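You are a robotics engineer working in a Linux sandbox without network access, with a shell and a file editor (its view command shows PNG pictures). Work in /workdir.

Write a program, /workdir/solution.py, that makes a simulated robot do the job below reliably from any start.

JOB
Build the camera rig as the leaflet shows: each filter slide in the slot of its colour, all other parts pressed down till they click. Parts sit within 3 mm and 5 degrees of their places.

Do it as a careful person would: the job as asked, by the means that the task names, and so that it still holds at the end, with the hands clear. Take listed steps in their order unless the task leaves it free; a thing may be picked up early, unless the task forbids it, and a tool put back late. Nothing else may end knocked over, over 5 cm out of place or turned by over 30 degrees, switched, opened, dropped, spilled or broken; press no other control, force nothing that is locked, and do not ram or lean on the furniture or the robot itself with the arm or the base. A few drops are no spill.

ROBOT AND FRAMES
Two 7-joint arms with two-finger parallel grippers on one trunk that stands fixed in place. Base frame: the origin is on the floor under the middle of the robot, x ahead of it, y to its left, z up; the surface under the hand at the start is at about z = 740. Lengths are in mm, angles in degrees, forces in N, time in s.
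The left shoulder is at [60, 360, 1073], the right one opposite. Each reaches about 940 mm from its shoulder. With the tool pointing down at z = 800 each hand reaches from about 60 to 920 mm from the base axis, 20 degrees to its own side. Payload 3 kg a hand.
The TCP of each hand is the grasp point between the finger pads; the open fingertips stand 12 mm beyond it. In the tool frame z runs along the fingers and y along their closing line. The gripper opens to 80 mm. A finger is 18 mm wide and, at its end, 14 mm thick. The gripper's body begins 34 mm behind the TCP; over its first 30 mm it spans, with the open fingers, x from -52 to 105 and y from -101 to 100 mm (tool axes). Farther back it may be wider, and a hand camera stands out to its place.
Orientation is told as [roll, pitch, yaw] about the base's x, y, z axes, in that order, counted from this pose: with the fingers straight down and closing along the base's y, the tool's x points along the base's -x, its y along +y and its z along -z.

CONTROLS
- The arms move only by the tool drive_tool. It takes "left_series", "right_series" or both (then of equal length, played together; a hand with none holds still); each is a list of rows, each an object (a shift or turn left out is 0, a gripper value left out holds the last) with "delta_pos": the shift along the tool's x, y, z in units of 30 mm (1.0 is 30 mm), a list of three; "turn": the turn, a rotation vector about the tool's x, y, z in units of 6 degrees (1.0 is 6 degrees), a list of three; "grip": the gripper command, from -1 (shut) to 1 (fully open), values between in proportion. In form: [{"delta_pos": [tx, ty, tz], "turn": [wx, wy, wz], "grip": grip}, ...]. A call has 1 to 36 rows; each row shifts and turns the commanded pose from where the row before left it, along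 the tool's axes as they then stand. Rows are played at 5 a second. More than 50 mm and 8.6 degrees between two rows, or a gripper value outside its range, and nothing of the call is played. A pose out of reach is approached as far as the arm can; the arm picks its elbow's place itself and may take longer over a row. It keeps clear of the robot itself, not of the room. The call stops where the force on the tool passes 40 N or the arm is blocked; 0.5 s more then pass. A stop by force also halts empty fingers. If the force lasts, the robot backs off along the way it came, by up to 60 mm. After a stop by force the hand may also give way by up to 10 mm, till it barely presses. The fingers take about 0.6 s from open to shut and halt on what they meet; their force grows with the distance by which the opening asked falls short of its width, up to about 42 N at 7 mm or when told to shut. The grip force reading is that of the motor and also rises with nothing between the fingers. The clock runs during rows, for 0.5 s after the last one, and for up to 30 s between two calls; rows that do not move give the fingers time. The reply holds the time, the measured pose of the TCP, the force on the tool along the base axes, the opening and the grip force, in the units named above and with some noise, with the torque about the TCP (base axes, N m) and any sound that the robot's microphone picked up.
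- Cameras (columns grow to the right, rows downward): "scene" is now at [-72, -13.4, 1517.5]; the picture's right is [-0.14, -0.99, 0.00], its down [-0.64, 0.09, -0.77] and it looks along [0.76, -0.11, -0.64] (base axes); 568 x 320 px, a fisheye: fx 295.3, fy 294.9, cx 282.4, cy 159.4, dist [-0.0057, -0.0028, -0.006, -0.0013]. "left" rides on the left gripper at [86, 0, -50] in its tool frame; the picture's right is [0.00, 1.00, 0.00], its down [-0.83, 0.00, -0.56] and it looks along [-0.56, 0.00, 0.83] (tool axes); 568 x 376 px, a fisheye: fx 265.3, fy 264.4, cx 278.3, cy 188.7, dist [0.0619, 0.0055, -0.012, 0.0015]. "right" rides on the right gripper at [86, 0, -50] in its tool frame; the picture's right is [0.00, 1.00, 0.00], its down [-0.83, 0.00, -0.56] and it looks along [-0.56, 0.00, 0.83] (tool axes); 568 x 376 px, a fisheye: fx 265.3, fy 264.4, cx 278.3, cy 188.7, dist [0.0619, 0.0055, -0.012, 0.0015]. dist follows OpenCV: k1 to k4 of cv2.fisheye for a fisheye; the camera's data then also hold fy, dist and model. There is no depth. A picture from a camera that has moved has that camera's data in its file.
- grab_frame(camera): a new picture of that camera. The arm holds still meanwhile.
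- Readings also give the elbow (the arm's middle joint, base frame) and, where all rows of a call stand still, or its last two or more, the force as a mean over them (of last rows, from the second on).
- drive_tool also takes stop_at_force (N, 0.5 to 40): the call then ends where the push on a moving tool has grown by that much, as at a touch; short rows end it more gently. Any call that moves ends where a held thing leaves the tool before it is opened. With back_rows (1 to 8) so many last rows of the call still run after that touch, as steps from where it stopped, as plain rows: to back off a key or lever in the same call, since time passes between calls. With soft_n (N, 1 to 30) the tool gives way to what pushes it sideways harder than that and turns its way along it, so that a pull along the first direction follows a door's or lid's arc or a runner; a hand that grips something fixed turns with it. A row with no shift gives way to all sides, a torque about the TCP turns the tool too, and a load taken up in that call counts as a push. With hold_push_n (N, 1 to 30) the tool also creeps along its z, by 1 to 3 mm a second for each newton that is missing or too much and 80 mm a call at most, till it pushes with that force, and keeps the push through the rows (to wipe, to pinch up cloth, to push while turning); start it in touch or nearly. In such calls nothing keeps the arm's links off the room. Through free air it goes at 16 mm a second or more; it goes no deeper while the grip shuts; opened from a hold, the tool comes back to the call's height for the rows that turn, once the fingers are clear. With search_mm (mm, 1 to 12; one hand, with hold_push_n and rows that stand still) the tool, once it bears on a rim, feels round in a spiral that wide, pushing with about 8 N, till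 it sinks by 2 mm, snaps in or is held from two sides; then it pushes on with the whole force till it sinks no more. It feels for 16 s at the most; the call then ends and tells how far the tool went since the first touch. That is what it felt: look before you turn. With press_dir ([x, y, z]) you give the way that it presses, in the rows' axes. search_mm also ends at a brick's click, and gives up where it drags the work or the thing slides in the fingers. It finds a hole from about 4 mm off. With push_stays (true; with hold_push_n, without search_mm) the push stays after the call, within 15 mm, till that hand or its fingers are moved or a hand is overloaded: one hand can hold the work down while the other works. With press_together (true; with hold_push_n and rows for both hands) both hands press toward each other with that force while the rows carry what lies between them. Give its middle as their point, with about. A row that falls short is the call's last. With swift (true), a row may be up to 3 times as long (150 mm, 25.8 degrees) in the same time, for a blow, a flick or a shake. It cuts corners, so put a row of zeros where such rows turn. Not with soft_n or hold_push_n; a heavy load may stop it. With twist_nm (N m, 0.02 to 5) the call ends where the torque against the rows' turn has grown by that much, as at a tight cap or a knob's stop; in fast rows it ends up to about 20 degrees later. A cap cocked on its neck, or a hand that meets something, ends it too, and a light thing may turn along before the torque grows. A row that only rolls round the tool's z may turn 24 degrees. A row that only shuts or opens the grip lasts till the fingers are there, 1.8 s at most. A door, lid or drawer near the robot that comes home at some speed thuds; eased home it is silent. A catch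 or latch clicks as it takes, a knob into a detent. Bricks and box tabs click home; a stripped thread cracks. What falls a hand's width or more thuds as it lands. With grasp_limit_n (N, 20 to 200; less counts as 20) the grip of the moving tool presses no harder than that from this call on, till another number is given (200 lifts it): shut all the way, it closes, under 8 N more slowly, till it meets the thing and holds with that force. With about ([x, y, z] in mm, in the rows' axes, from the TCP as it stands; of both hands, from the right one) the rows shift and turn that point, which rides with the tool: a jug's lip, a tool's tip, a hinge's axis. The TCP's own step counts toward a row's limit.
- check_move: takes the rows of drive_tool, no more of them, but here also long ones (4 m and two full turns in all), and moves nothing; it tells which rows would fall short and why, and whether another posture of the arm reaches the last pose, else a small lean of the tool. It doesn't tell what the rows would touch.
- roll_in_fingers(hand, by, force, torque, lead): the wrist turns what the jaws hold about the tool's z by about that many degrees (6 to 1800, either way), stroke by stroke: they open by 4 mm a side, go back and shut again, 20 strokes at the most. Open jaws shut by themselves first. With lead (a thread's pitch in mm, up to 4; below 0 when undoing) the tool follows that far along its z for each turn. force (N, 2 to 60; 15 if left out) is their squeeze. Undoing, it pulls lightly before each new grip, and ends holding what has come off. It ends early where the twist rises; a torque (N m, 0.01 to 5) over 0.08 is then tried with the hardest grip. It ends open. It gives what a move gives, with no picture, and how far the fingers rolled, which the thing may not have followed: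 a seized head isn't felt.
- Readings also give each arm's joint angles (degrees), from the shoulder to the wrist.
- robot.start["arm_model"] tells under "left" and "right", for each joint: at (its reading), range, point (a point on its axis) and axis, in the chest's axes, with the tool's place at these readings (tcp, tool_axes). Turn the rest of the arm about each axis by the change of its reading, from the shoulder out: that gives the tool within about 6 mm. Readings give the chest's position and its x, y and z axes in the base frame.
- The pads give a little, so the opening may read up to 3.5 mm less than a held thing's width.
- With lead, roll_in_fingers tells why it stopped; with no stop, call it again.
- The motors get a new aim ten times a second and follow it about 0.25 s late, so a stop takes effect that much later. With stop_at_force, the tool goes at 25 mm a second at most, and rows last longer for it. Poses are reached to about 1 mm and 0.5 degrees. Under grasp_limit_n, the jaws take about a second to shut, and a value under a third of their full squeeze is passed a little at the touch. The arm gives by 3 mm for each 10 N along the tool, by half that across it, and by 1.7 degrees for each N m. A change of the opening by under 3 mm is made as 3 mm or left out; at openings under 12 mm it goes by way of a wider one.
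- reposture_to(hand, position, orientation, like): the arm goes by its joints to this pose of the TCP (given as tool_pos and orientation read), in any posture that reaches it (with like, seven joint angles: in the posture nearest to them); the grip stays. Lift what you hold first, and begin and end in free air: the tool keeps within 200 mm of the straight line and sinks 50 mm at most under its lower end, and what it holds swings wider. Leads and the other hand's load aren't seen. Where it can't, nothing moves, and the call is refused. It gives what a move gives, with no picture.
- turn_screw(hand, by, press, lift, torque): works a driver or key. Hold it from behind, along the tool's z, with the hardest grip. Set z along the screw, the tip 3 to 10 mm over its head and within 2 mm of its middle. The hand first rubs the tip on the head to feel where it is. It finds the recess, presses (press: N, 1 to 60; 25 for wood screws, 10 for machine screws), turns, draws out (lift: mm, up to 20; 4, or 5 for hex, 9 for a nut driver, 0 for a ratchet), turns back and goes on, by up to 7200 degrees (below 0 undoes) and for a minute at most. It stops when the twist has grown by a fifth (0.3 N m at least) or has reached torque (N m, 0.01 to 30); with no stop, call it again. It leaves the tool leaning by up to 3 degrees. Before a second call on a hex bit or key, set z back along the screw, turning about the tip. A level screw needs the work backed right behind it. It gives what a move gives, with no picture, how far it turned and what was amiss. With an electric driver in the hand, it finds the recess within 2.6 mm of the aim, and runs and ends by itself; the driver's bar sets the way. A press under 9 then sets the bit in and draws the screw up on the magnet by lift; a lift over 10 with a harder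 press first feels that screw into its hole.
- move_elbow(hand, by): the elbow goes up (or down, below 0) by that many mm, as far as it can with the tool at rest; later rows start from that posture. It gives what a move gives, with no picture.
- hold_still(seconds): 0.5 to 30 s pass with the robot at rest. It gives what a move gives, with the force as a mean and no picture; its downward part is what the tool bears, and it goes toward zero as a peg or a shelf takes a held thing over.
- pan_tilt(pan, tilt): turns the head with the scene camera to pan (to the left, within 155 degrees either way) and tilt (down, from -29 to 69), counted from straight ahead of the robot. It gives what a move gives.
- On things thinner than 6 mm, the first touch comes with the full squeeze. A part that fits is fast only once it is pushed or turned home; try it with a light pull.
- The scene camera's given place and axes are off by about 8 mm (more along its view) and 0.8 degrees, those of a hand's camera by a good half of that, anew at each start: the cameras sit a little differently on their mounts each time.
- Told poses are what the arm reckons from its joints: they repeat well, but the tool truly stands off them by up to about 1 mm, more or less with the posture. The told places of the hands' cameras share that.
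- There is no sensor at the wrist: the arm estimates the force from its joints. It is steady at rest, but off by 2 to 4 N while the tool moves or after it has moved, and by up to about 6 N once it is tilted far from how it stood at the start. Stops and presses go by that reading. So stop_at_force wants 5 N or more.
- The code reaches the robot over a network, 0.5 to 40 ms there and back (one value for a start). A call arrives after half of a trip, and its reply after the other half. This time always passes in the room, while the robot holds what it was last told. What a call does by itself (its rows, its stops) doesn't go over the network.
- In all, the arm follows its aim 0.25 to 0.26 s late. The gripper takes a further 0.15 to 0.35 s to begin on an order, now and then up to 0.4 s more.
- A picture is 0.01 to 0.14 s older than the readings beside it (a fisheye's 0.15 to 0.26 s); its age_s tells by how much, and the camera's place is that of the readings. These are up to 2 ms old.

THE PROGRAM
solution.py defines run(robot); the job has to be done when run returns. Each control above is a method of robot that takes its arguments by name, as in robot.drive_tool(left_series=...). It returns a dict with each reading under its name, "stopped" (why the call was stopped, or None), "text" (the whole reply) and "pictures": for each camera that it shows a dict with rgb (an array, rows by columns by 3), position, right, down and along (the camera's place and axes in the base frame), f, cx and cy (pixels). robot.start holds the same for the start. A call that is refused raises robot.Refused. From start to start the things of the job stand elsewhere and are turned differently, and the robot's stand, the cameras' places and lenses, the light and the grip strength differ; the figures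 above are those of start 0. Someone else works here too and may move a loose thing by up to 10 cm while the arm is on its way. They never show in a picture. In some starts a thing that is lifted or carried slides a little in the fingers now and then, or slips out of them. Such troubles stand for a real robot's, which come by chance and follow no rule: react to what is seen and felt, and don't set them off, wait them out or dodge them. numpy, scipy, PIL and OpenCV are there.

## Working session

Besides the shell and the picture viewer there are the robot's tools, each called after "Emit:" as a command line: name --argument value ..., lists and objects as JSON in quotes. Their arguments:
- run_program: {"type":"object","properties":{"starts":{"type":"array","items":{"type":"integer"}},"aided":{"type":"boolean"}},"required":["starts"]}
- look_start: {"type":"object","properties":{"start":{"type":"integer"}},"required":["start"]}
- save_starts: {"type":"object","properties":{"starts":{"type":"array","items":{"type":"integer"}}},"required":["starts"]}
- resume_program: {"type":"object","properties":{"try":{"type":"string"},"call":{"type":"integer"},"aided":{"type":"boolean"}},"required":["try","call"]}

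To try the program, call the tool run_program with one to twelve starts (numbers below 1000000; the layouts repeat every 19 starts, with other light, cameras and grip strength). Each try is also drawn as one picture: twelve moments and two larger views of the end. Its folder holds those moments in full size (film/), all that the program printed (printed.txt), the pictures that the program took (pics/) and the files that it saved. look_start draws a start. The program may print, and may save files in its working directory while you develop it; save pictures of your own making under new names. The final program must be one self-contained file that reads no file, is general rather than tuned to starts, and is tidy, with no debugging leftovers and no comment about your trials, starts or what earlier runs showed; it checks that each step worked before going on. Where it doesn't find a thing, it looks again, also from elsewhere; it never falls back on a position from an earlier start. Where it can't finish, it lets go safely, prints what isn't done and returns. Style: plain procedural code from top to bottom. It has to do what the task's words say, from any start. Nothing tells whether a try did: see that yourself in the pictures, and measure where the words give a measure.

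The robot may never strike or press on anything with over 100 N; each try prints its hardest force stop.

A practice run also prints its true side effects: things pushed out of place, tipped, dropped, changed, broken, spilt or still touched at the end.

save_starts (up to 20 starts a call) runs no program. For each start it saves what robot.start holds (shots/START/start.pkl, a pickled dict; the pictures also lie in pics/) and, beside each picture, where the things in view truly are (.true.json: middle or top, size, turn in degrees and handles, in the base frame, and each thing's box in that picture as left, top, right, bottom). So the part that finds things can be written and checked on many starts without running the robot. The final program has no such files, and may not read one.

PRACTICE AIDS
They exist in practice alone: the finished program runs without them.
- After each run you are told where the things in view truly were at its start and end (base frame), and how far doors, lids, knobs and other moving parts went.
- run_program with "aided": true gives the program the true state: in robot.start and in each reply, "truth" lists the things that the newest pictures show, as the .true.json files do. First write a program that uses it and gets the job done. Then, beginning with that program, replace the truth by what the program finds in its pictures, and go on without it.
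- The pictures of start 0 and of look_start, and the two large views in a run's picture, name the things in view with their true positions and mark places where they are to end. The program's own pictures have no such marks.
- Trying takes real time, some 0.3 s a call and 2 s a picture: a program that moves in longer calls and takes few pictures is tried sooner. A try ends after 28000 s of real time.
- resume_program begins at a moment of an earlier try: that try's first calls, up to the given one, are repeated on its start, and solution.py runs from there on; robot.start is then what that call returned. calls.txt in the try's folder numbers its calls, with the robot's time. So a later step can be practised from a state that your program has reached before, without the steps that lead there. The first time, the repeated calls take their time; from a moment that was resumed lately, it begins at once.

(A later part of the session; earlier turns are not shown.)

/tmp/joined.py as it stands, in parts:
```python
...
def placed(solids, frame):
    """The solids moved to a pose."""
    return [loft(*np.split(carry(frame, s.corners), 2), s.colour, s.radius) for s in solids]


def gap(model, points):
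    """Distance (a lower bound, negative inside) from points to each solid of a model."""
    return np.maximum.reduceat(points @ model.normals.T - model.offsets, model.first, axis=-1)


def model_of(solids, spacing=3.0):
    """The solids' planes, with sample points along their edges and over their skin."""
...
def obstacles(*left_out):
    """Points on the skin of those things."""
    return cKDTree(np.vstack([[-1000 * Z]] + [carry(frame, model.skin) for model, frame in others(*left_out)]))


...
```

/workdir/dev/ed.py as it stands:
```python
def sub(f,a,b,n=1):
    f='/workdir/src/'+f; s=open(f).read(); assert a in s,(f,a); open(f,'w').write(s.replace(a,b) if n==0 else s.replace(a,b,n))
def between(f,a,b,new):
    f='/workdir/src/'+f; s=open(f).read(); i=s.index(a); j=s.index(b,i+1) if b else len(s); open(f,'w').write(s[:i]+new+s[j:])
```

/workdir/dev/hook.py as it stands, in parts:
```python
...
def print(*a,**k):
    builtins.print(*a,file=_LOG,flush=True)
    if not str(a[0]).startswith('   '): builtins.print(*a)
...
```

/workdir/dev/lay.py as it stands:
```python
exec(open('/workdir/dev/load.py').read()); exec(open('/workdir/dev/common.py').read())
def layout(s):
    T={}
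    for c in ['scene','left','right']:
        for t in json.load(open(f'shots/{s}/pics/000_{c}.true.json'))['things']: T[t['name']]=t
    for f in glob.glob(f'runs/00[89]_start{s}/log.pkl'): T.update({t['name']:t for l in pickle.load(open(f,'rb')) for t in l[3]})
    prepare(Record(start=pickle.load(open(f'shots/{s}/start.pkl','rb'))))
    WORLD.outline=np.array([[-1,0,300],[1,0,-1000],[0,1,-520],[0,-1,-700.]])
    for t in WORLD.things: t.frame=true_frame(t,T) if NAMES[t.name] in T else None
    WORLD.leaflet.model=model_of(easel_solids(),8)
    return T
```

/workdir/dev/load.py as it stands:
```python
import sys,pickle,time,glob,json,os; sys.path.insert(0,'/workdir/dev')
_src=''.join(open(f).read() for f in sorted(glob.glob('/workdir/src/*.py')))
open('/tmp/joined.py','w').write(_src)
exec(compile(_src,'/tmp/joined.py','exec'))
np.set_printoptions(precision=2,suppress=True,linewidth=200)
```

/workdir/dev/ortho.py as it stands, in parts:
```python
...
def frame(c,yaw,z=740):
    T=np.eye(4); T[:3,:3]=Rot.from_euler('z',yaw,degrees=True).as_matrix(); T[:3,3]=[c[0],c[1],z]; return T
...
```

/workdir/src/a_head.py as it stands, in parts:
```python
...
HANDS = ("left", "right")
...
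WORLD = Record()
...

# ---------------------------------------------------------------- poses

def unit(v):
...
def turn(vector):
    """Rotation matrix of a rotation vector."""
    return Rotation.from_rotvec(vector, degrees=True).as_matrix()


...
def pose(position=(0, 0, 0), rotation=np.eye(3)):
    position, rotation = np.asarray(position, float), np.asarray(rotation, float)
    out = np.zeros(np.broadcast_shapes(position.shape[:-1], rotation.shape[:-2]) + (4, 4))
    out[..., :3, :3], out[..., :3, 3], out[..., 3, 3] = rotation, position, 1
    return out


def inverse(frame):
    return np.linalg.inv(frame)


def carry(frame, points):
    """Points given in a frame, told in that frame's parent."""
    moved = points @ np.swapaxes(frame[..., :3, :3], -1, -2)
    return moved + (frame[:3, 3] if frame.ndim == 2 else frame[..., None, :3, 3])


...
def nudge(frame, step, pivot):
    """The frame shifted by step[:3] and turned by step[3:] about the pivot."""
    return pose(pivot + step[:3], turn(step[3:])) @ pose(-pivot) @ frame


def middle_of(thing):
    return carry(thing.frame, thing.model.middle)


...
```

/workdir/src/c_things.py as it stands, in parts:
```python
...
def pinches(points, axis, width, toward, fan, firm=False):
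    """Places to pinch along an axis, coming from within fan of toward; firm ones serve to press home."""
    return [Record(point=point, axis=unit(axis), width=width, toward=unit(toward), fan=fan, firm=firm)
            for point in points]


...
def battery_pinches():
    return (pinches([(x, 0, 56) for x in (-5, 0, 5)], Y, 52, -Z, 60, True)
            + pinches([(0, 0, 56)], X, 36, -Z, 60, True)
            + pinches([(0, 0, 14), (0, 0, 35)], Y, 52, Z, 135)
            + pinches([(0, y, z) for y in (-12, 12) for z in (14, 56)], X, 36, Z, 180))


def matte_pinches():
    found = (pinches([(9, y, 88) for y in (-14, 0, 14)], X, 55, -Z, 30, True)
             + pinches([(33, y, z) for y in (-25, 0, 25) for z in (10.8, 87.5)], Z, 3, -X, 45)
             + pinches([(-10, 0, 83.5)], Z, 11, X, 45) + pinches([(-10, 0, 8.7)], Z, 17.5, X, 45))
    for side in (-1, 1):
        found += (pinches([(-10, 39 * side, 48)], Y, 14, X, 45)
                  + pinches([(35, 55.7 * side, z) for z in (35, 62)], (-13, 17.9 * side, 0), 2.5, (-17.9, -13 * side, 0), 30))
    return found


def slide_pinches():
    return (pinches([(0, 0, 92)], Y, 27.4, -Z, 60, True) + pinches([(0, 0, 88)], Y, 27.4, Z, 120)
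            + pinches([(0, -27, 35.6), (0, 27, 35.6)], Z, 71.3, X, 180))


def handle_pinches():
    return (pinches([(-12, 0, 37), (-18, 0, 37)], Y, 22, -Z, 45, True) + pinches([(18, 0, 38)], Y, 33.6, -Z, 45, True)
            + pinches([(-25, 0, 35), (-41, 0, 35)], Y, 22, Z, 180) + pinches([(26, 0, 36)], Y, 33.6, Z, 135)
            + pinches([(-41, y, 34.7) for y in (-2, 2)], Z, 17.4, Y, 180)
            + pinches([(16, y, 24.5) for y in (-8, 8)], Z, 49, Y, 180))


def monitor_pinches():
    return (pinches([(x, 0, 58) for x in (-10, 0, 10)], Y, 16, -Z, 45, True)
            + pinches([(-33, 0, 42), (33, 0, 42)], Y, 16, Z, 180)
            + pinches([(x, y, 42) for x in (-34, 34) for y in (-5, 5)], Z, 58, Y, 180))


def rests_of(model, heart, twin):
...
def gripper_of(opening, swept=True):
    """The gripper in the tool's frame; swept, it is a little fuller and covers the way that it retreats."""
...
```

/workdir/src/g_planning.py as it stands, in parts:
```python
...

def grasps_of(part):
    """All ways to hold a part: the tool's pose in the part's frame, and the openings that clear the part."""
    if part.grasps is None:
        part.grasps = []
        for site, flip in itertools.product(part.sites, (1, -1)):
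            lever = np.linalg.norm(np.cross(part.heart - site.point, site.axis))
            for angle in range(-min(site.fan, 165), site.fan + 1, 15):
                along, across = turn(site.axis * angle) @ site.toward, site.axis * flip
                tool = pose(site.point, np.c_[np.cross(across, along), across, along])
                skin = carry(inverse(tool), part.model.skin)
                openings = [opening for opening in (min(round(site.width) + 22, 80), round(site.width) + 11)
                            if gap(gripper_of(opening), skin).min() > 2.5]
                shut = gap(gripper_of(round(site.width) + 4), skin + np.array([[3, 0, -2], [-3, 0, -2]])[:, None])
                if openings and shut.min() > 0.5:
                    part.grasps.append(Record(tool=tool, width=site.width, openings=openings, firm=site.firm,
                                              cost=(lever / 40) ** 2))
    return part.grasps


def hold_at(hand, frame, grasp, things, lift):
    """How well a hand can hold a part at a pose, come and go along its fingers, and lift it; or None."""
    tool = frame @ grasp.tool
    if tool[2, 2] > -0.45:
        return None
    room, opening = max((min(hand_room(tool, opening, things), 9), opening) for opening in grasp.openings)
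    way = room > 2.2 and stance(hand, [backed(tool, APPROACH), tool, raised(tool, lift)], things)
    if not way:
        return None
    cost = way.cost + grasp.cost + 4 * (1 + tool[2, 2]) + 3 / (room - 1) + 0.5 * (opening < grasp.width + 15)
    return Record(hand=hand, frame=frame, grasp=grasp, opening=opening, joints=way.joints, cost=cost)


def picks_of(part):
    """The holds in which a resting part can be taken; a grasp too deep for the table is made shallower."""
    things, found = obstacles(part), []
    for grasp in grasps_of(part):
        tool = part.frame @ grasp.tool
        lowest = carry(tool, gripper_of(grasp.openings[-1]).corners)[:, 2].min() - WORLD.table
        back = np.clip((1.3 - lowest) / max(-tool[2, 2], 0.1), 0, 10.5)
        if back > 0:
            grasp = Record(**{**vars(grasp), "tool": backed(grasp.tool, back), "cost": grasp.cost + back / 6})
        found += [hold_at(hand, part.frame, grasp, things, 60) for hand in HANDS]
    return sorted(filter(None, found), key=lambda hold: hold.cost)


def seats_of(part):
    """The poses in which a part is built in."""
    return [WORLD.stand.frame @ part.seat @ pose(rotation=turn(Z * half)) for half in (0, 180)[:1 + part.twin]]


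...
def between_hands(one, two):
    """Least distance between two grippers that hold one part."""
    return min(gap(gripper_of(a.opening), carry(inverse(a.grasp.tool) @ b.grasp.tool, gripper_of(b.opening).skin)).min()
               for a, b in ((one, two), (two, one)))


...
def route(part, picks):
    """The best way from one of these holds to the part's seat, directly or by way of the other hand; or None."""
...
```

View /workdir/dev/maps.png

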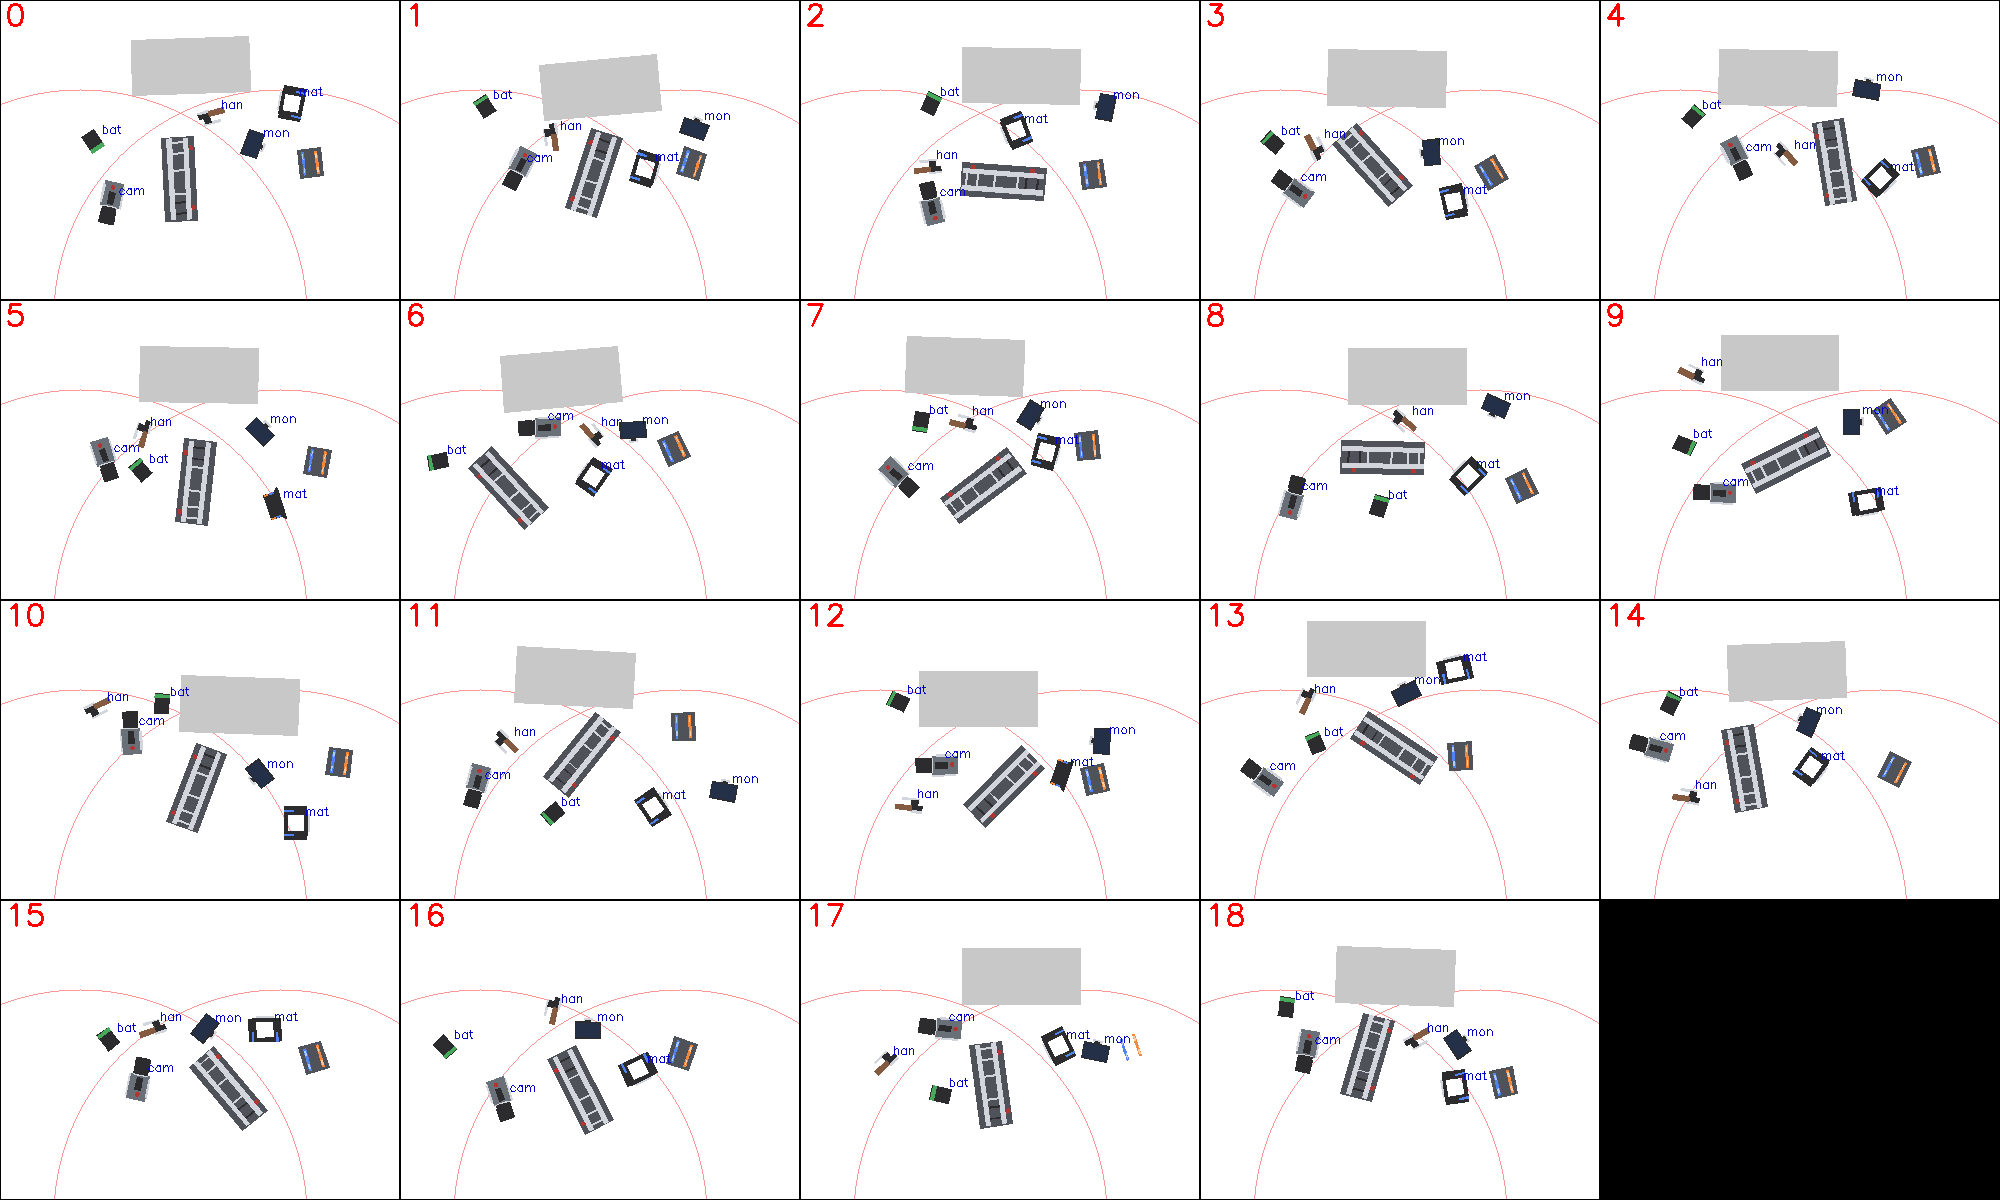

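```bash
cd /workdir && export OMP_NUM_THREADS=1 OPENBLAS_NUM_THREADS=1 && cp -r src src_v14 && cat > /tmp/e1.py <<'E'
exec(open('/workdir/dev/ed.py').read())
sub('c_things.py','''            + pinches([(0, y, z) for y in (-12, 12) for z in (14, 56)], X, 36, Z, 180))
''','''            + pinches([(0, y, z) for y in (-12, 12) for z in (14, 56)], X, 36, Z, 180)
            + pinches([(0, y, 34.8) for y in (-12, 12)], Z, 69.6, Y, 180))
''')
between('c_things.py','def matte_pinches','def slide_pinches','''def matte_pinches():
    found = (pinches([(9, y, 88) for y in (-14, 0, 14)], X, 55, -Z, 30, True)
             + pinches([(35, y, 87.5) for y in (-30, 0, 30)], Z, 3, -X, 60)
             + pinches([(35, y, 10.7) for y in (-30, 0, 30)], (3, 0, 18), 3, (-18, 0, 3), 60)
             + pinches([(-10, 0, 83.5)], Z, 11, X, 45) + pinches([(-10, 0, 8.7)], Z, 17.5, X, 45))
    for side in (-1, 1):
        found += (pinches([(-10, 39 * side, 48)], Y, 14, X, 45)
                  + pinches([(35, 55.7 * side, z) for z in (35, 62)], (-13, 18 * side, 0), 2.5, (-18, -13 * side, 0), 60))
    return found


''')
sub('c_things.py','''            + pinches([(16, y, 24.5) for y in (-8, 8)], Z, 49, Y, 180))
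''','''            + pinches([(16, y, 24.5) for y in (-8, 8)], Z, 49, Y, 180) + pinches([(0, 0, 3)], X, 56, Z, 135))
''')
sub('c_things.py','''for y in (-5, 5)], Z, 58, Y, 180))
''','''for y in (-5, 5)], Z, 58, Y, 180)
            + pinches([(0, 0, -1)], X, 30, Z, 135))
''')
between('g_planning.py','def grasps_of','def hold_at','''def openings_for(part, tool, width):
    """The openings at which the gripper clears a part that is this wide between the fingers."""
    skin = carry(inverse(tool), part.model.skin)
    return [opening for opening in (min(round(width) + 22, 80), min(round(width) + 11, 80))
            if gap(gripper_of(opening), skin).min() > 2.5]


def grasps_of(part):
    """All ways to hold a part: the tool's pose in the part's frame, and the openings that clear the part."""
    if part.grasps is None:
        part.grasps = []
        for site, flip in itertools.product(part.sites, (1, -1)):
            lever = np.linalg.norm(np.cross(part.heart - site.point, site.axis))
            for angle in range(-min(site.fan, 165), site.fan + 1, 15):
                along, across = turn(site.axis * angle) @ site.toward, site.axis * flip
                for back in (0, 3):
                    tool = pose(site.point - back * along, np.c_[np.cross(across, along), across, along])
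                    skin = carry(inverse(tool), part.model.skin) + np.array([[3, 0, -2], [-3, 0, -2]])[:, None]
                    openings = openings_for(part, tool, site.width)
                    if openings and gap(gripper_of(round(site.width) + 4), skin).min() > 0.5:
                        part.grasps.append(Record(tool=tool, width=site.width, openings=openings, firm=site.firm,
                                                  exact=True, cost=(lever / 40) ** 2 + back / 6 + (site.width > 65)))
                        break
    return part.grasps


def skewed_grasps(part):
    """Grasps turned about the upright. They reach farther, but serve only to fetch a resting part nearer."""
    found = []
    for grasp, skew in itertools.product(grasps_of(part), (-24, -12, 12, 24)):
        tool = nudge(grasp.tool, np.r_[0, 0, 0, part.frame[2, :3] * skew], grasp.tool[:3, 3])
        openings = part.frame[2] @ tool[:, 2] < -0.45 and openings_for(part, tool, grasp.width + abs(skew) / 2)
        if openings:
            found.append(altered(grasp, tool=tool, openings=openings, exact=False, cost=grasp.cost + abs(skew) / 12))
    return found


''')
between('g_planning.py','def picks_of','def seats_of','''def picks_of(part, grasps):
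    """The holds in which a resting part can be taken; a grasp too deep for the table is made shallower."""
    things, found = obstacles(part), []
    for grasp in grasps:
        tool = part.frame @ grasp.tool
        lowest = carry(tool, gripper_of(grasp.openings[-1]).corners)[:, 2].min() - WORLD.table
        lack = np.clip(1.3 - lowest, 0, 10.5)
        grasp = altered(grasp, tool=pose(lack * part.frame[2, :3]) @ grasp.tool, cost=grasp.cost + lack / 6)
        found += [hold_at(hand, part.frame, grasp, things, 60) for hand in HANDS]
    return sorted(filter(None, found), key=lambda hold: hold.cost)


''')
sub('a_head.py','''# ---------------------------------------------------------------- poses
''','''def altered(record, **changes):
    return Record(**{**vars(record), **changes})


# ---------------------------------------------------------------- poses
''')
E
python3 /tmp/e1.py; cat > dev/tplan.py <<'E'
exec(open('/workdir/dev/lay.py').read())
G={}
d=lambda h:'%s %s tilt %2.0f o%d c%.1f e%.0f'%(h.hand[0],h.grasp.tool[:3,3].round(),np.degrees(np.arccos(-(h.frame@h.grasp.tool)[2,2].clip(-1,1))),h.opening,h.cost,h.joints[1,3])
for s in map(int,sys.argv[1:]):
    T=layout(s)
    print('==',s,'stand',WORLD.stand.frame[:2,3],T['camera table stand']['yaw'],'' if WORLD.leaflet.frame is not None else 'no leaflet')
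    for p in WORLD.parts:
        if p.frame is None: print('  ',p.name,'unseen')
        else:
            p.grasps=G.get(p.name); G[p.name]=grasps_of(p)
            t0=time.time(); P=picks_of(p,grasps_of(p)); t1=time.time(); r=route(p,P); t2=time.time()
            print('   %-12s %3d/%3d %.1f+%.1fs'%(p.name,len(P),len(grasps_of(p)),t1-t0,t2-t1),*(['cost %.1f'%r.cost,d(r.pick),'->',d(r.setting)]+(['gap %.0f m %.1f'%(between_hands(r.pick,r.setting),r.meeting.cost),carry(r.meeting.frame,p.model.middle).round()] if r.meeting else []) if r else ['NO ROUTE',middle_of(p)]+[d(h) for h in P[:1]]),flush=True)
            if not r:
                t0=time.time(); P=picks_of(p,skewed_grasps(p)); print('      skewed',len(P),'%.1fs'%(time.time()-t0),*[d(h) for h in P[:2]])
        WORLD.stand.model=model_of(WORLD.stand.model.solids+placed(p.model.solids,p.seat),4); p.frame=None
E
python3 dev/tplan.py 0 1 2 3 4 5 6 7 8 9 > /tmp/pa.txt & python3 dev/tplan.py 10 11 12 13 14 15 16 17 18 > /tmp/pb.txt; wait; cat /tmp/pa.txt /tmp/pb.txt | grep -v "slide.*cost [4-7]\.[0-9] "
```

```text
== 0 stand [554.   2.] 3.0 
   camera        22/114 0.1+0.7s cost 11.0 l [66.  0. 39.] tilt  0 o74 c3.2 e156 -> r [-15.   0.  58.] tilt 15 o78 c1.6 e123 gap 11 m 2.2 [ 520. -200.  863.]
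   battery       45/270 0.3+0.5s cost 7.1 l [-6.  0. 56.] tilt 30 o74 c3.7 e121 -> l [-6.  0. 56.] tilt 60 o74 c3.4 e139
   matte box     48/190 0.5+0.7s cost 11.6 r [38.  1. 10.] tilt 18 o25 c2.8 e77 -> l [  9. -14.  88.] tilt  0 o77 c2.9 e85 gap 13 m 2.5 [560. 160. 916.]
   handle        14/184 0.3+0.5s cost 10.9 r [16.  8. 24.] tilt 10 o71 c3.1 e60 -> l [-18.   0.  37.] tilt 30 o44 c1.7 e127 gap 11 m 2.6 [640. 160. 948.]
   monitor       20/196 0.1+0.6s cost 10.9 r [ 0.  0. -1.] tilt  4 o52 c3.7 e109 -> l [ 0.  0. 58.] tilt  0 o38 c0.7 e111 gap 8 m 3.0 [ 480. -160.  958.]
== 1 stand [576. -51.] 162.0 
   camera        23/114 0.1+0.6s cost 10.4 l [66.  0. 39.] tilt  0 o74 c2.3 e133 -> r [-15.   0.  58.] tilt 15 o78 c1.7 e102 gap 11 m 3.2 [520. 160. 934.]
   battery       28/270 0.2+0.6s cost 8.7 l [ 0.  0. 14.] tilt  0 o74 c2.0 e73 -> r [ 5.  0. 56.] tilt  0 o74 c1.1 e99 gap 19 m 2.3 [560. 160. 892.]
   matte box     71/190 0.9+0.4s cost 10.3 r [ 35. -30.  11.] tilt  9 o25 c2.0 e138 -> l [ 9. 14. 88.] tilt 15 o77 c2.5 e118 gap 15 m 2.2 [480. 160. 914.]
   handle        21/184 0.2+0.7s cost 9.7 l [16.  8. 24.] tilt 10 o71 c1.8 e73 -> r [-18.   0.  37.] tilt 30 o44 c1.8 e88 gap 11 m 2.2 [480. 160. 947.]
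   monitor       19/196 0.2+0.9s cost 11.7 r [-34.   8.  42.] tilt 16 o69 c4.8 e89 -> l [10.  0. 58.] tilt 15 o38 c1.0 e116 gap 12 m 2.7 [520. 160. 936.]
== 2 stand [545. -84.] 86.0 
   camera        17/114 0.1+0.9s cost 10.5 l [67.  3. 39.] tilt 15 o74 c3.0 e130 -> r [-15.   0.  58.] tilt  0 o78 c1.5 e127 gap 11 m 1.9 [680.  40. 870.]
   battery       21/270 0.2+0.7s cost 8.9 l [ 0.  0. 14.] tilt 15 o74 c2.3 e79 -> r [-5.  0. 56.] tilt  0 o74 c1.0 e136 gap 18 m 2.7 [720.  80. 870.]
   matte box     55/190 0.7+0.8s cost 10.6 r [35.  0. 11.] tilt  9 o25 c2.0 e86 -> l [ 9. 14. 88.] tilt  0 o77 c2.3 e121 gap 10 m 2.5 [720. 120. 878.]
   handle        25/184 0.2+0.7s cost 8.9 l [16.  8. 24.] tilt 10 o71 c1.1 e115 -> r [-18.   0.  37.] tilt 30 o44 c1.7 e133 gap 11 m 2.5 [480. 160. 960.]
   monitor       11/196 0.1+0.6s cost 11.9 r [-34.   8.  42.] tilt 16 o69 c4.7 e93 -> l [10.  0. 58.] tilt 15 o38 c1.2 e112 gap 12 m 2.5 [480. 200. 915.]
== 3 stand [606.  27.] 42.0 
   camera        11/114 0.1+0.7s cost 10.5 l [66.  0. 39.] tilt  0 o74 c2.7 e137 -> r [-15.   0.  58.] tilt  0 o78 c1.5 e105 gap 9 m 3.1 [520. 120. 887.]
   battery       41/270 0.3+0.6s cost 7.8 l [ 0.  0. 14.] tilt  0 o74 c1.3 e111 -> r [ 0.  0. 56.] tilt  0 o74 c0.8 e123 gap 19 m 2.7 [480.  80. 874.]
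   matte box    141/190 1.0+0.8s cost 11.0 r [ 35. -30.  11.] tilt  9 o25 c2.7 e154 -> l [ 9. 14. 88.] tilt 15 o77 c2.4 e110 gap 15 m 3.0 [ 480. -200.  976.]
   handle         3/184 0.2+0.3s NO ROUTE [675. 233. 756.] l [16.  8. 24.] tilt 35 o71 c2.8 e81
      skewed 12 0.6s l [16.  8. 24.] tilt 20 o66 c2.6 e99 l [16.  8. 24.] tilt 20 o66 c2.9 e99
   monitor       27/196 0.2+1.0s cost 11.7 r [ 0.  0. -1.] tilt  4 o52 c4.2 e107 -> l [ 0.  0. 58.] tilt  0 o38 c1.0 e105 gap 8 m 3.0 [520. 200. 886.]
== 4 stand [ 616. -196.] -171.0 
   camera        24/114 0.1+0.9s cost 10.7 l [67.  3. 39.] tilt 15 o74 c3.1 e124 -> r [ 0.  0. 58.] tilt 15 o78 c1.3 e105 gap 9 m 2.7 [520. -40. 896.]
   battery       30/270 0.2+0.4s cost 8.5 l [ 0.  0. 14.] tilt  0 o74 c1.8 e85 -> r [ 5.  0. 56.] tilt  0 o74 c1.1 e97 gap 19 m 2.7 [520.  40. 890.]
   matte box     67/190 1.0+0.6s cost 10.6 r [35.  0. 11.] tilt  9 o25 c1.6 e143 -> l [  9. -14.  88.] tilt 15 o77 c2.8 e99 gap 10 m 1.9 [560.  80. 933.]
   handle        50/184 0.4+0.9s cost 9.9 l [16.  8. 24.] tilt 10 o71 c1.5 e86 -> r [-18.   0.  37.] tilt 30 o44 c2.3 e80 gap 11 m 2.1 [520.  80. 865.]
   monitor        7/196 0.1+0.3s NO ROUTE [ 882. -314.  751.] r [34.  8. 42.] tilt 16 o69 c6.7 e44
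      skewed 10 0.2s r [34.  8. 42.] tilt 16 o75 c6.5 e52 r [34.  9. 42.] tilt 30 o75 c6.8 e57
== 5 stand [545. -57.] 174.0 
   camera        18/114 0.1+0.8s cost 10.5 l [66.  0. 39.] tilt  0 o74 c2.3 e128 -> r [-15.   0.  58.] tilt  0 o78 c1.9 e117 gap 9 m 2.4 [480.  80. 859.]
   battery       68/270 0.6+0.9s cost 8.0 l [ 0.  0. 14.] tilt  0 o74 c1.3 e122 -> r [ 5.  0. 56.] tilt  0 o74 c1.1 e104 gap 19 m 2.4 [520. 120. 943.]
   matte box     55/190 0.3+0.6s cost 5.8 r [ 9. 14. 88.] tilt 15 o77 c3.1 e141 -> r [ 9. 14. 88.] tilt 15 o77 c2.8 e148
   handle        25/184 0.2+0.9s cost 9.7 l [16.  8. 24.] tilt 10 o71 c1.8 e69 -> r [-18.   0.  37.] tilt 30 o44 c1.8 e92 gap 11 m 2.4 [560. 160. 927.]
   monitor       17/196 0.2+0.6s cost 11.5 r [ 0.  0. -1.] tilt  4 o52 c4.2 e90 -> l [ 0.  0. 58.] tilt  0 o38 c0.8 e106 gap 8 m 2.4 [640.  80. 933.]
== 6 stand [522. 258.] -137.0 
   camera         4/114 0.1+0.6s cost 14.8 l [86.  0. 39.] tilt  0 o74 c5.1 e89 -> r [ 0.  0. 58.] tilt  0 o78 c3.5 e56 gap 11 m 3.2 [ 440. -120.  895.]
   battery       44/270 0.3+0.3s cost 5.3 l [-5.  0. 56.] tilt 45 o74 c2.5 e104 -> l [-5.  0. 56.] tilt 45 o74 c2.8 e98
   matte box    180/190 0.9+0.6s cost 10.5 r [35.  0. 11.] tilt  9 o25 c1.8 e101 -> l [ 9. 14. 88.] tilt 15 o77 c2.5 e140 gap 10 m 2.3 [600.   0. 884.]
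   handle        42/184 0.2+0.5s cost 8.9 r [16.  8. 24.] tilt 10 o71 c1.3 e93 -> l [-18.   0.  37.] tilt 30 o44 c1.5 e122 gap 11 m 2.0 [520. -80. 898.]
   monitor       20/196 0.1+0.5s cost 11.0 r [ 0.  0. -1.] tilt  4 o52 c3.7 e98 -> l [ 0.  0. 58.] tilt  0 o38 c0.8 e142 gap 8 m 2.4 [560.   0. 909.]
== 7 stand [531. -11.] 127.0 
   camera        23/114 0.1+0.7s cost 10.3 l [66.  0. 39.] tilt  0 o74 c2.3 e139 -> r [-15.   0.  58.] tilt 15 o78 c1.9 e118 gap 11 m 2.6 [640. 160. 875.]
   battery       36/270 0.2+0.9s cost 9.9 l [ 0.  0. 14.] tilt  0 o74 c3.2 e74 -> r [ 0.  0. 56.] tilt  0 o74 c1.0 e117 gap 19 m 2.7 [600. 120. 944.]
   matte box     70/190 0.7+0.6s cost 10.6 r [ 35. -30.  11.] tilt  9 o25 c2.1 e125 -> l [ 9. 14. 88.] tilt 15 o77 c2.7 e142 gap 15 m 1.7 [ 440. -120.  898.]
   handle        29/184 0.2+0.7s cost 9.9 l [16.  8. 24.] tilt 10 o71 c2.2 e58 -> r [-18.   0.  37.] tilt 30 o44 c1.5 e114 gap 11 m 2.8 [720.   0. 916.]
   monitor       10/196 0.1+0.3s cost 11.4 r [ 0.  0. -1.] tilt  4 o52 c4.2 e78 -> l [ 0.  0. 58.] tilt  0 o38 c0.7 e116 gap 8 m 2.7 [ 440. -160.  983.]
== 8 stand [632.  -9.] -91.0 
   camera        12/114 0.1+0.4s cost 11.0 l [67.  3. 39.] tilt 15 o74 c3.0 e130 -> r [15.  0. 58.] tilt 15 o78 c1.4 e90 gap 8 m 2.9 [480. 160. 882.]
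   battery       74/270 0.6+0.6s cost 6.7 l [-5.  0. 56.] tilt 30 o74 c3.2 e100 -> l [-5.  0. 56.] tilt 60 o74 c3.5 e110
   matte box    140/190 0.8+0.6s cost 10.8 r [35.  0. 11.] tilt  9 o25 c1.6 e123 -> l [  9. -14.  88.] tilt  0 o77 c3.0 e76 gap 10 m 3.0 [480. -40. 864.]
   handle         1/184 0.3+0.2s NO ROUTE [758. -83. 756.] r [16.  8. 24.] tilt  5 o71 c4.9 e66
      skewed 4 0.6s r [16.  8. 24.] tilt  5 o77 c4.2 e67 r [16.  8. 24.] tilt  5 o80 c5.1 e67
   monitor       13/196 0.1+0.5s cost 12.0 r [ 0.  0. -1.] tilt  4 o52 c4.2 e76 -> l [ 0.  0. 58.] tilt  0 o38 c1.1 e92 gap 8 m 3.2 [440. -40. 893.]
== 9 stand [624. -23.] 117.0 
   camera        16/114 0.1+0.7s cost 10.5 l [66.  0. 39.] tilt  0 o74 c2.6 e143 -> r [-15.   0.  58.] tilt 15 o78 c1.8 e102 gap 11 m 2.8 [ 440. -160.  898.]
   battery       45/270 0.2+0.7s cost 8.4 l [ 0.  0. 14.] tilt  0 o74 c1.7 e108 -> r [ 5.  0. 56.] tilt  0 o74 c1.1 e102 gap 19 m 3.0 [440. -40. 945.]
   matte box    182/190 0.8+0.9s cost 10.8 r [35. 30. 88.] tilt 15 o25 c2.1 e140 -> l [  9. -14.  88.] tilt 15 o77 c2.4 e111 gap 10 m 3.0 [ 480. -160.  949.]
   handle         0/184 0.0+0.0s NO ROUTE [937. 316. 756.]
      skewed 0 0.1s
   monitor       14/196 0.2+0.4s cost 11.4 r [ 0.  0. -1.] tilt  4 o52 c4.0 e86 -> l [ 0.  0. 58.] tilt  0 o38 c0.9 e96 gap 8 m 2.1 [ 440. -160.  866.]
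== 10 stand [523. -61.] 159.0 
   camera         6/114 0.1+0.4s cost 11.5 l [66.  0. 39.] tilt  0 o74 c3.5 e79 -> r [-15.   0.  58.] tilt 15 o78 c1.6 e116 gap 11 m 3.2 [600.  80. 891.]
   battery        2/270 0.1+0.4s NO ROUTE [827.  65. 758.] l [ 0. 12. 35.] tilt 45 o80 c8.7 e34
      skewed 2 0.2s l [ 0. 12. 35.] tilt 15 o80 c7.2 e38 l [-6. 12. 35.] tilt 30 o80 c8.3 e53
   matte box    115/190 0.6+0.8s cost 10.9 r [38.  2. 10.] tilt 31 o25 c2.4 e142 -> l [  9. -14.  88.] tilt 15 o77 c2.8 e136 gap 18 m 1.9 [480. 160. 886.]
   handle        25/184 0.1+0.6s cost 9.7 l [16.  8. 24.] tilt 10 o71 c1.7 e78 -> r [-18.   0.  37.] tilt 30 o44 c1.5 e104 gap 11 m 3.3 [440. 160. 953.]
   monitor       21/196 0.2+0.5s cost 10.7 r [ 0.  0. -1.] tilt  4 o52 c3.5 e133 -> l [ 0.  0. 58.] tilt  0 o38 c0.8 e110 gap 8 m 2.1 [520. 160. 958.]
== 11 stand [643.  -8.] -39.0 
   camera        12/114 0.1+0.5s cost 10.7 l [66.  0. 39.] tilt  0 o74 c2.6 e148 -> r [-15.   0.  58.] tilt  0 o78 c1.8 e98 gap 9 m 2.5 [ 600. -160.  870.]
   battery       75/270 0.5+1.0s cost 8.0 r [ 0.  0. 14.] tilt  0 o74 c1.5 e115 -> l [ 0.  0. 56.] tilt  0 o74 c0.9 e118 gap 19 m 2.2 [440. 120. 869.]
   matte box    180/190 0.8+0.6s cost 12.0 l [35. 30. 88.] tilt 15 o25 c3.0 e89 -> r [  9. -14.  88.] tilt 15 o77 c2.6 e98 gap 10 m 3.2 [ 560. -160.  861.]
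   handle        28/184 0.2+0.6s cost 9.6 l [16.  8. 24.] tilt 10 o71 c1.3 e98 -> r [-18.   0.  37.] tilt 30 o44 c1.8 e101 gap 11 m 3.4 [440. -80. 871.]
   monitor       20/196 0.1+1.0s cost 11.6 r [34.  8. 42.] tilt 16 o69 c4.2 e134 -> l [-10.   0.  58.] tilt 15 o38 c1.1 e107 gap 12 m 3.3 [ 520. -160.  865.]
== 12 stand [529. -86.] -45.0 
   camera        14/114 0.1+0.7s cost 10.4 l [66.  0. 39.] tilt  0 o74 c2.6 e121 -> r [-15.   0.  58.] tilt  0 o78 c1.5 e130 gap 9 m 2.9 [600.  40. 927.]
   battery        2/270 0.1+0.5s NO ROUTE [834. 295. 758.] l [ 0.  0. 14.] tilt 15 o74 c3.8 e46
      skewed 13 0.3s l [ 0.  0. 14.] tilt 15 o80 c4.1 e55 l [ 0.  0. 35.] tilt  0 o80 c4.2 e55
   matte box     40/190 0.5+0.7s cost 4.3 r [  9. -14.  88.] tilt  0 o77 c1.9 e136 -> r [  9. -14.  88.] tilt  0 o77 c2.4 e122
   handle        47/184 0.2+0.8s cost 8.9 l [16.  8. 24.] tilt 10 o71 c1.2 e146 -> r [-18.   0.  37.] tilt 30 o44 c1.6 e128 gap 11 m 2.4 [600. 120. 885.]
   monitor       15/196 0.1+0.8s cost 11.2 r [ 0.  0. -1.] tilt  4 o52 c3.7 e105 -> l [ 0.  0. 58.] tilt  0 o38 c0.8 e101 gap 8 m 3.2 [640.  40. 986.]
== 13 stand [667. -49.] -124.0 
   camera        12/114 0.1+0.5s cost 11.1 l [67.  3. 39.] tilt 15 o74 c3.0 e119 -> r [15.  0. 58.] tilt 15 o78 c1.5 e81 gap 8 m 2.4 [520.   0. 897.]
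   battery       46/270 0.3+0.7s cost 8.7 l [ 0.  0. 14.] tilt  0 o74 c1.3 e109 -> r [ 5.  0. 56.] tilt  0 o74 c1.8 e64 gap 19 m 2.4 [560.  80. 905.]
   matte box      1/190 0.2+0.2s NO ROUTE [ 953. -269.  767.] r [ 38. -56.  62.] tilt 55 o24 c15.1 e32
      skewed 5 1.3s r [ 35. -56.  62.] tilt 45 o36 c12.7 e37 r [ 38. -56.  62.] tilt 55 o30 c13.6 e47
   handle        14/184 0.1+0.5s NO ROUTE [839. 270. 756.] l [16.  8. 24.] tilt 20 o71 c2.1 e70
      skewed 39 0.4s l [16.  8. 24.] tilt 20 o77 c3.0 e71 l [16.  8. 24.] tilt 20 o77 c3.1 e68
   monitor        0/196 0.1+0.0s NO ROUTE [869. -93. 751.]
      skewed 0 0.3s
== 14 stand [594. 128.] -170.0 
   camera        11/114 0.1+0.5s cost 11.8 l [66.  0. 39.] tilt  0 o74 c2.9 e105 -> r [-15.   0.  58.] tilt  0 o78 c2.6 e74 gap 9 m 2.6 [640.   0. 937.]
   battery       26/270 0.2+0.2s NO ROUTE [828. 393. 758.] l [ 0.  0. 35.] tilt 15 o74 c2.0 e78
      skewed 61 0.6s l [ 0.  0. 35.] tilt 15 o80 c2.9 e79 l [ 0.  0. 35.] tilt 15 o80 c3.0 e76
   matte box    162/190 1.1+0.6s cost 10.1 r [35.  0. 11.] tilt  9 o25 c1.5 e129 -> l [ 9. 14. 88.] tilt 15 o77 c2.3 e130 gap 10 m 1.9 [560. -80. 913.]
   handle        29/184 0.2+1.2s cost 12.2 r [16.  8. 24.] tilt 10 o71 c4.2 e57 -> l [-18.   0.  37.] tilt 30 o44 c1.9 e87 gap 11 m 2.1 [480. -40. 959.]
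   monitor       16/196 0.2+0.7s cost 11.7 r [-34.   8.  42.] tilt 16 o69 c4.7 e93 -> l [10.  0. 58.] tilt 15 o38 c1.0 e131 gap 12 m 2.6 [560. -40. 972.]
== 15 stand [ 521. -174.] 40.0 no leaflet
   camera        17/114 0.1+0.6s cost 10.9 l [67.  3. 39.] tilt 15 o74 c3.1 e106 -> r [15.  0. 58.] tilt 15 o78 c1.2 e145 gap 8 m 2.0 [560.  80. 874.]
   battery       44/270 0.3+0.9s cost 8.3 l [ 0.  0. 14.] tilt  0 o74 c1.3 e106 -> r [ 5.  0. 56.] tilt  0 o74 c1.3 e155 gap 19 m 2.3 [600.  80. 891.]
   matte box     83/190 0.8+1.4s cost 11.3 r [ 35. -30.  11.] tilt  9 o25 c2.9 e73 -> l [ 9. 14. 88.] tilt 15 o77 c2.6 e103 gap 15 m 2.9 [520.  80. 967.]
   handle        22/184 0.2+1.0s cost 11.6 l [16.  8. 24.] tilt 10 o71 c1.9 e64 -> r [-18.   0.  37.] tilt 30 o44 c3.6 e149 gap 11 m 1.9 [480.   0. 946.]
   monitor        2/196 0.2+0.5s cost 14.1 r [-34.   6.  42.] tilt  4 o69 c5.0 e65 -> l [10.  0. 58.] tilt 30 o38 c1.8 e83 gap 5 m 2.2 [560.  80. 907.]
== 16 stand [517.  -2.] -153.0 no leaflet
   camera        24/114 0.1+0.6s cost 11.9 r [66.  0. 39.] tilt  0 o74 c4.2 e72 -> l [-15.   0.  58.] tilt 15 o78 c1.7 e111 gap 11 m 2.2 [600. 200. 886.]
   battery       45/270 0.2+0.3s cost 5.8 l [-5.  0. 56.] tilt 45 o74 c2.5 e116 -> l [-5.  0. 56.] tilt 45 o74 c3.3 e76
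   matte box     82/190 0.7+0.6s cost 10.2 r [35.  0. 11.] tilt  9 o25 c1.6 e139 -> l [ 9. 14. 88.] tilt 15 o77 c2.4 e113 gap 10 m 2.4 [ 600. -160.  926.]
   handle        19/184 0.1+0.7s cost 12.6 l [0. 3. 3.] tilt 16 o67 c5.3 e58 -> r [-12.   0.  37.] tilt  0 o44 c0.7 e114 gap 8 m 2.9 [480. 160. 970.]
   monitor       14/196 0.1+0.6s cost 12.0 r [34.  8. 42.] tilt 16 o69 c5.0 e86 -> l [-10.   0.  58.] tilt 15 o38 c1.1 e112 gap 12 m 2.0 [440. 160. 885.]
== 17 stand [535. -40.] 8.0 
   camera        12/114 0.1+0.5s cost 10.7 l [66.  0. 39.] tilt  0 o74 c3.1 e86 -> r [-15.   0.  58.] tilt 15 o78 c1.5 e132 gap 11 m 3.0 [680. 120. 896.]
   battery       72/270 0.5+0.7s cost 7.1 l [-6.  0. 56.] tilt 30 o74 c3.6 e135 -> l [-6.  0. 56.] tilt 60 o74 c3.5 e130
   matte box     95/190 0.7+0.5s cost 10.5 r [35.  0. 11.] tilt  9 o25 c1.6 e114 -> l [ 9. 14. 88.] tilt 15 o77 c2.7 e100 gap 10 m 2.3 [440. 160. 925.]
   handle        29/184 0.1+0.6s cost 9.0 l [16.  8. 24.] tilt 10 o71 c1.0 e115 -> r [-18.   0.  37.] tilt 30 o44 c1.9 e137 gap 11 m 2.1 [520. 160. 949.]
   monitor       20/196 0.1+0.8s cost 11.4 r [34.  8. 42.] tilt 16 o69 c4.3 e117 -> l [-10.   0.  58.] tilt 15 o38 c1.1 e117 gap 12 m 2.3 [520. 200. 902.]
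== 18 stand [633.  44.] -16.0 
   camera        15/114 0.1+0.7s cost 10.5 l [66.  0. 39.] tilt  0 o74 c2.4 e123 -> r [-15.   0.  58.] tilt  0 o78 c1.8 e94 gap 9 m 2.6 [ 520. -120.  907.]
   battery       30/270 0.2+0.5s cost 8.7 l [ 0.  0. 14.] tilt  0 o74 c1.9 e76 -> r [ 0.  0. 56.] tilt  0 o74 c1.1 e106 gap 19 m 2.7 [440. -80. 933.]
   matte box    144/190 0.9+0.5s cost 10.8 r [35.  0. 11.] tilt  9 o25 c1.4 e138 -> l [ 9. 14. 88.] tilt 15 o77 c3.2 e67 gap 10 m 2.6 [560. -80. 939.]
   handle        18/184 0.3+0.9s cost 11.4 r [0. 3. 3.] tilt 16 o67 c4.1 e110 -> l [18.  0. 38.] tilt  0 o56 c0.9 e102 gap 9 m 2.5 [ 480. -120.  905.]
   monitor       19/196 0.1+0.7s cost 11.3 r [34.  8. 42.] tilt 16 o69 c4.3 e124 -> l [-10.   0.  58.] tilt 15 o38 c1.0 e115 gap 12 m 2.0 [ 480. -160.  865.]
```

```bash
cd /workdir && export OMP_NUM_THREADS=1 OPENBLAS_NUM_THREADS=1 && grep -n "skewed_grasps\|def altered" src/*.py && cat > /tmp/t.py <<'E'
exec(open('/workdir/dev/lay.py').read())
d=lambda h:'%s %s tilt %2.0f o%d c%.1f e%.0f'%(h.hand[0],h.grasp.tool[:3,3].round(),np.degrees(np.arccos(-(h.frame@h.grasp.tool)[2,2].clip(-1,1))),h.opening,h.cost,h.joints[1,3])
def skewed(part,skews):
    found = []
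    for grasp, skew in itertools.product(grasps_of(part), skews):
        tool = nudge(grasp.tool, np.r_[0, 0, 0, part.frame[2, :3] * skew], grasp.tool[:3, 3])
        w=(grasp.width+18*np.sin(np.radians(abs(skew))))/np.cos(np.radians(skew))
        openings = part.frame[2] @ tool[:, 2] < -0.45 and openings_for(part, tool, w)
        if openings: found.append(altered(grasp, tool=tool, openings=openings, exact=False, cost=grasp.cost + abs(skew) / 12))
    return found
for s,i in ((9,5),(13,6),(13,2),(10,1),(4,6)):
    layout(s); p=WORLD.parts[i]; print(s,p.name,p.frame[:3].round(2).tolist())
    for sk in ((0,),(12,-12),(24,-24),(36,-36),(48,-48)):
        G=skewed(p,sk); P=picks_of(p,G); print('  ',sk,len(G),len(P),*[d(h) for h in P[:3]],sep=' | ')
E
python3 /tmp/t.py
```

```text
src/a_head.py:29:def altered(record, **changes):
src/g_planning.py:34:def skewed_grasps(part):
9 handle [[-0.42, 0.04, -0.91, 957.06], [-0.9, 0.08, 0.42, 301.04], [0.09, 1.0, 0.0, 756.44]]
   | (0,) | 34 | 0
   | (12, -12) | 44 | 0
   | (24, -24) | 38 | 0
   | (36, -36) | 16 | 0
   | (48, -48) | 4 | 0
13 monitor [[0.44, -0.06, -0.9, 900.83], [-0.9, -0.03, -0.44, -77.48], [0.0, 1.0, -0.07, 753.48]]
   | (0,) | 46 | 0
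   | (12, -12) | 44 | 0
   | (24, -24) | 28 | 0
   | (36, -36) | 0 | 0
   | (48, -48) | 0 | 0
13 matte box [[0.0, -0.21, -0.98, 996.63], [0.0, 0.98, -0.21, -259.73], [1.0, 0.0, 0.0, 758.05]]
   | (0,) | 120 | 1 | r [ 38. -56.  62.] tilt 55 o24 c15.1 e32
   | (12, -12) | 217 | 2 | r [ 38. -56.  62.] tilt 55 o28 c13.6 e47 | r [ 38. -56.  62.] tilt 55 o28 c15.9 e47
   | (24, -24) | 207 | 3 | r [ 35. -56.  62.] tilt 45 o33 c12.7 e37 | r [ 35. -56.  62.] tilt 45 o33 c13.7 e38 | r [ 38. -56.  62.] tilt 55 o33 c16.4 e49
   | (36, -36) | 162 | 12 | r [37.  2. 88.] tilt 45 o39 c8.4 e52 | r [38.  2. 88.] tilt 30 o39 c9.0 e38 | r [38.  2. 88.] tilt 30 o39 c9.3 e38
   | (48, -48) | 122 | 16 | r [38.  2. 88.] tilt 30 o46 c8.1 e50 | r [38.  2. 88.] tilt 30 o46 c8.5 e50 | r [ 35. -30.  88.] tilt 30 o46 c9.0 e47
10 battery [[0.0, 0.03, 1.0, 792.22], [-0.0, 1.0, -0.03, 66.21], [-1.0, 0.0, 0.0, 758.0]]
   | (0,) | 64 | 1 | l [-6. 12. 35.] tilt 30 o80 c9.6 e35
   | (12, -12) | 92 | 0
   | (24, -24) | 68 | 0
   | (36, -36) | 0 | 0
   | (48, -48) | 0 | 0
4 monitor [[-0.17, -0.07, -0.98, 916.88], [-0.98, 0.01, 0.17, -320.15], [0.0, 1.0, -0.07, 753.48]]
   | (0,) | 46 | 7 | r [34.  8. 42.] tilt 16 o69 c6.7 e44 | r [34.  8. 42.] tilt 16 o69 c6.7 e45 | r [34.  9. 42.] tilt 30 o69 c7.4 e44
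   | (12, -12) | 44 | 7 | r [34.  8. 42.] tilt 16 o74 c6.5 e52 | r [34.  9. 42.] tilt 30 o74 c6.8 e57 | r [34.  8. 42.] tilt 16 o74 c6.9 e50
   | (24, -24) | 28 | 3 | r [34.  8. 42.] tilt 16 o80 c7.2 e57 | r [34.  8. 42.] tilt 16 o80 c8.4 e55 | r [34.  6. 42.] tilt  4 o80 c10.1 e30
   | (36, -36) | 0 | 0
   | (48, -48) | 0 | 0
```

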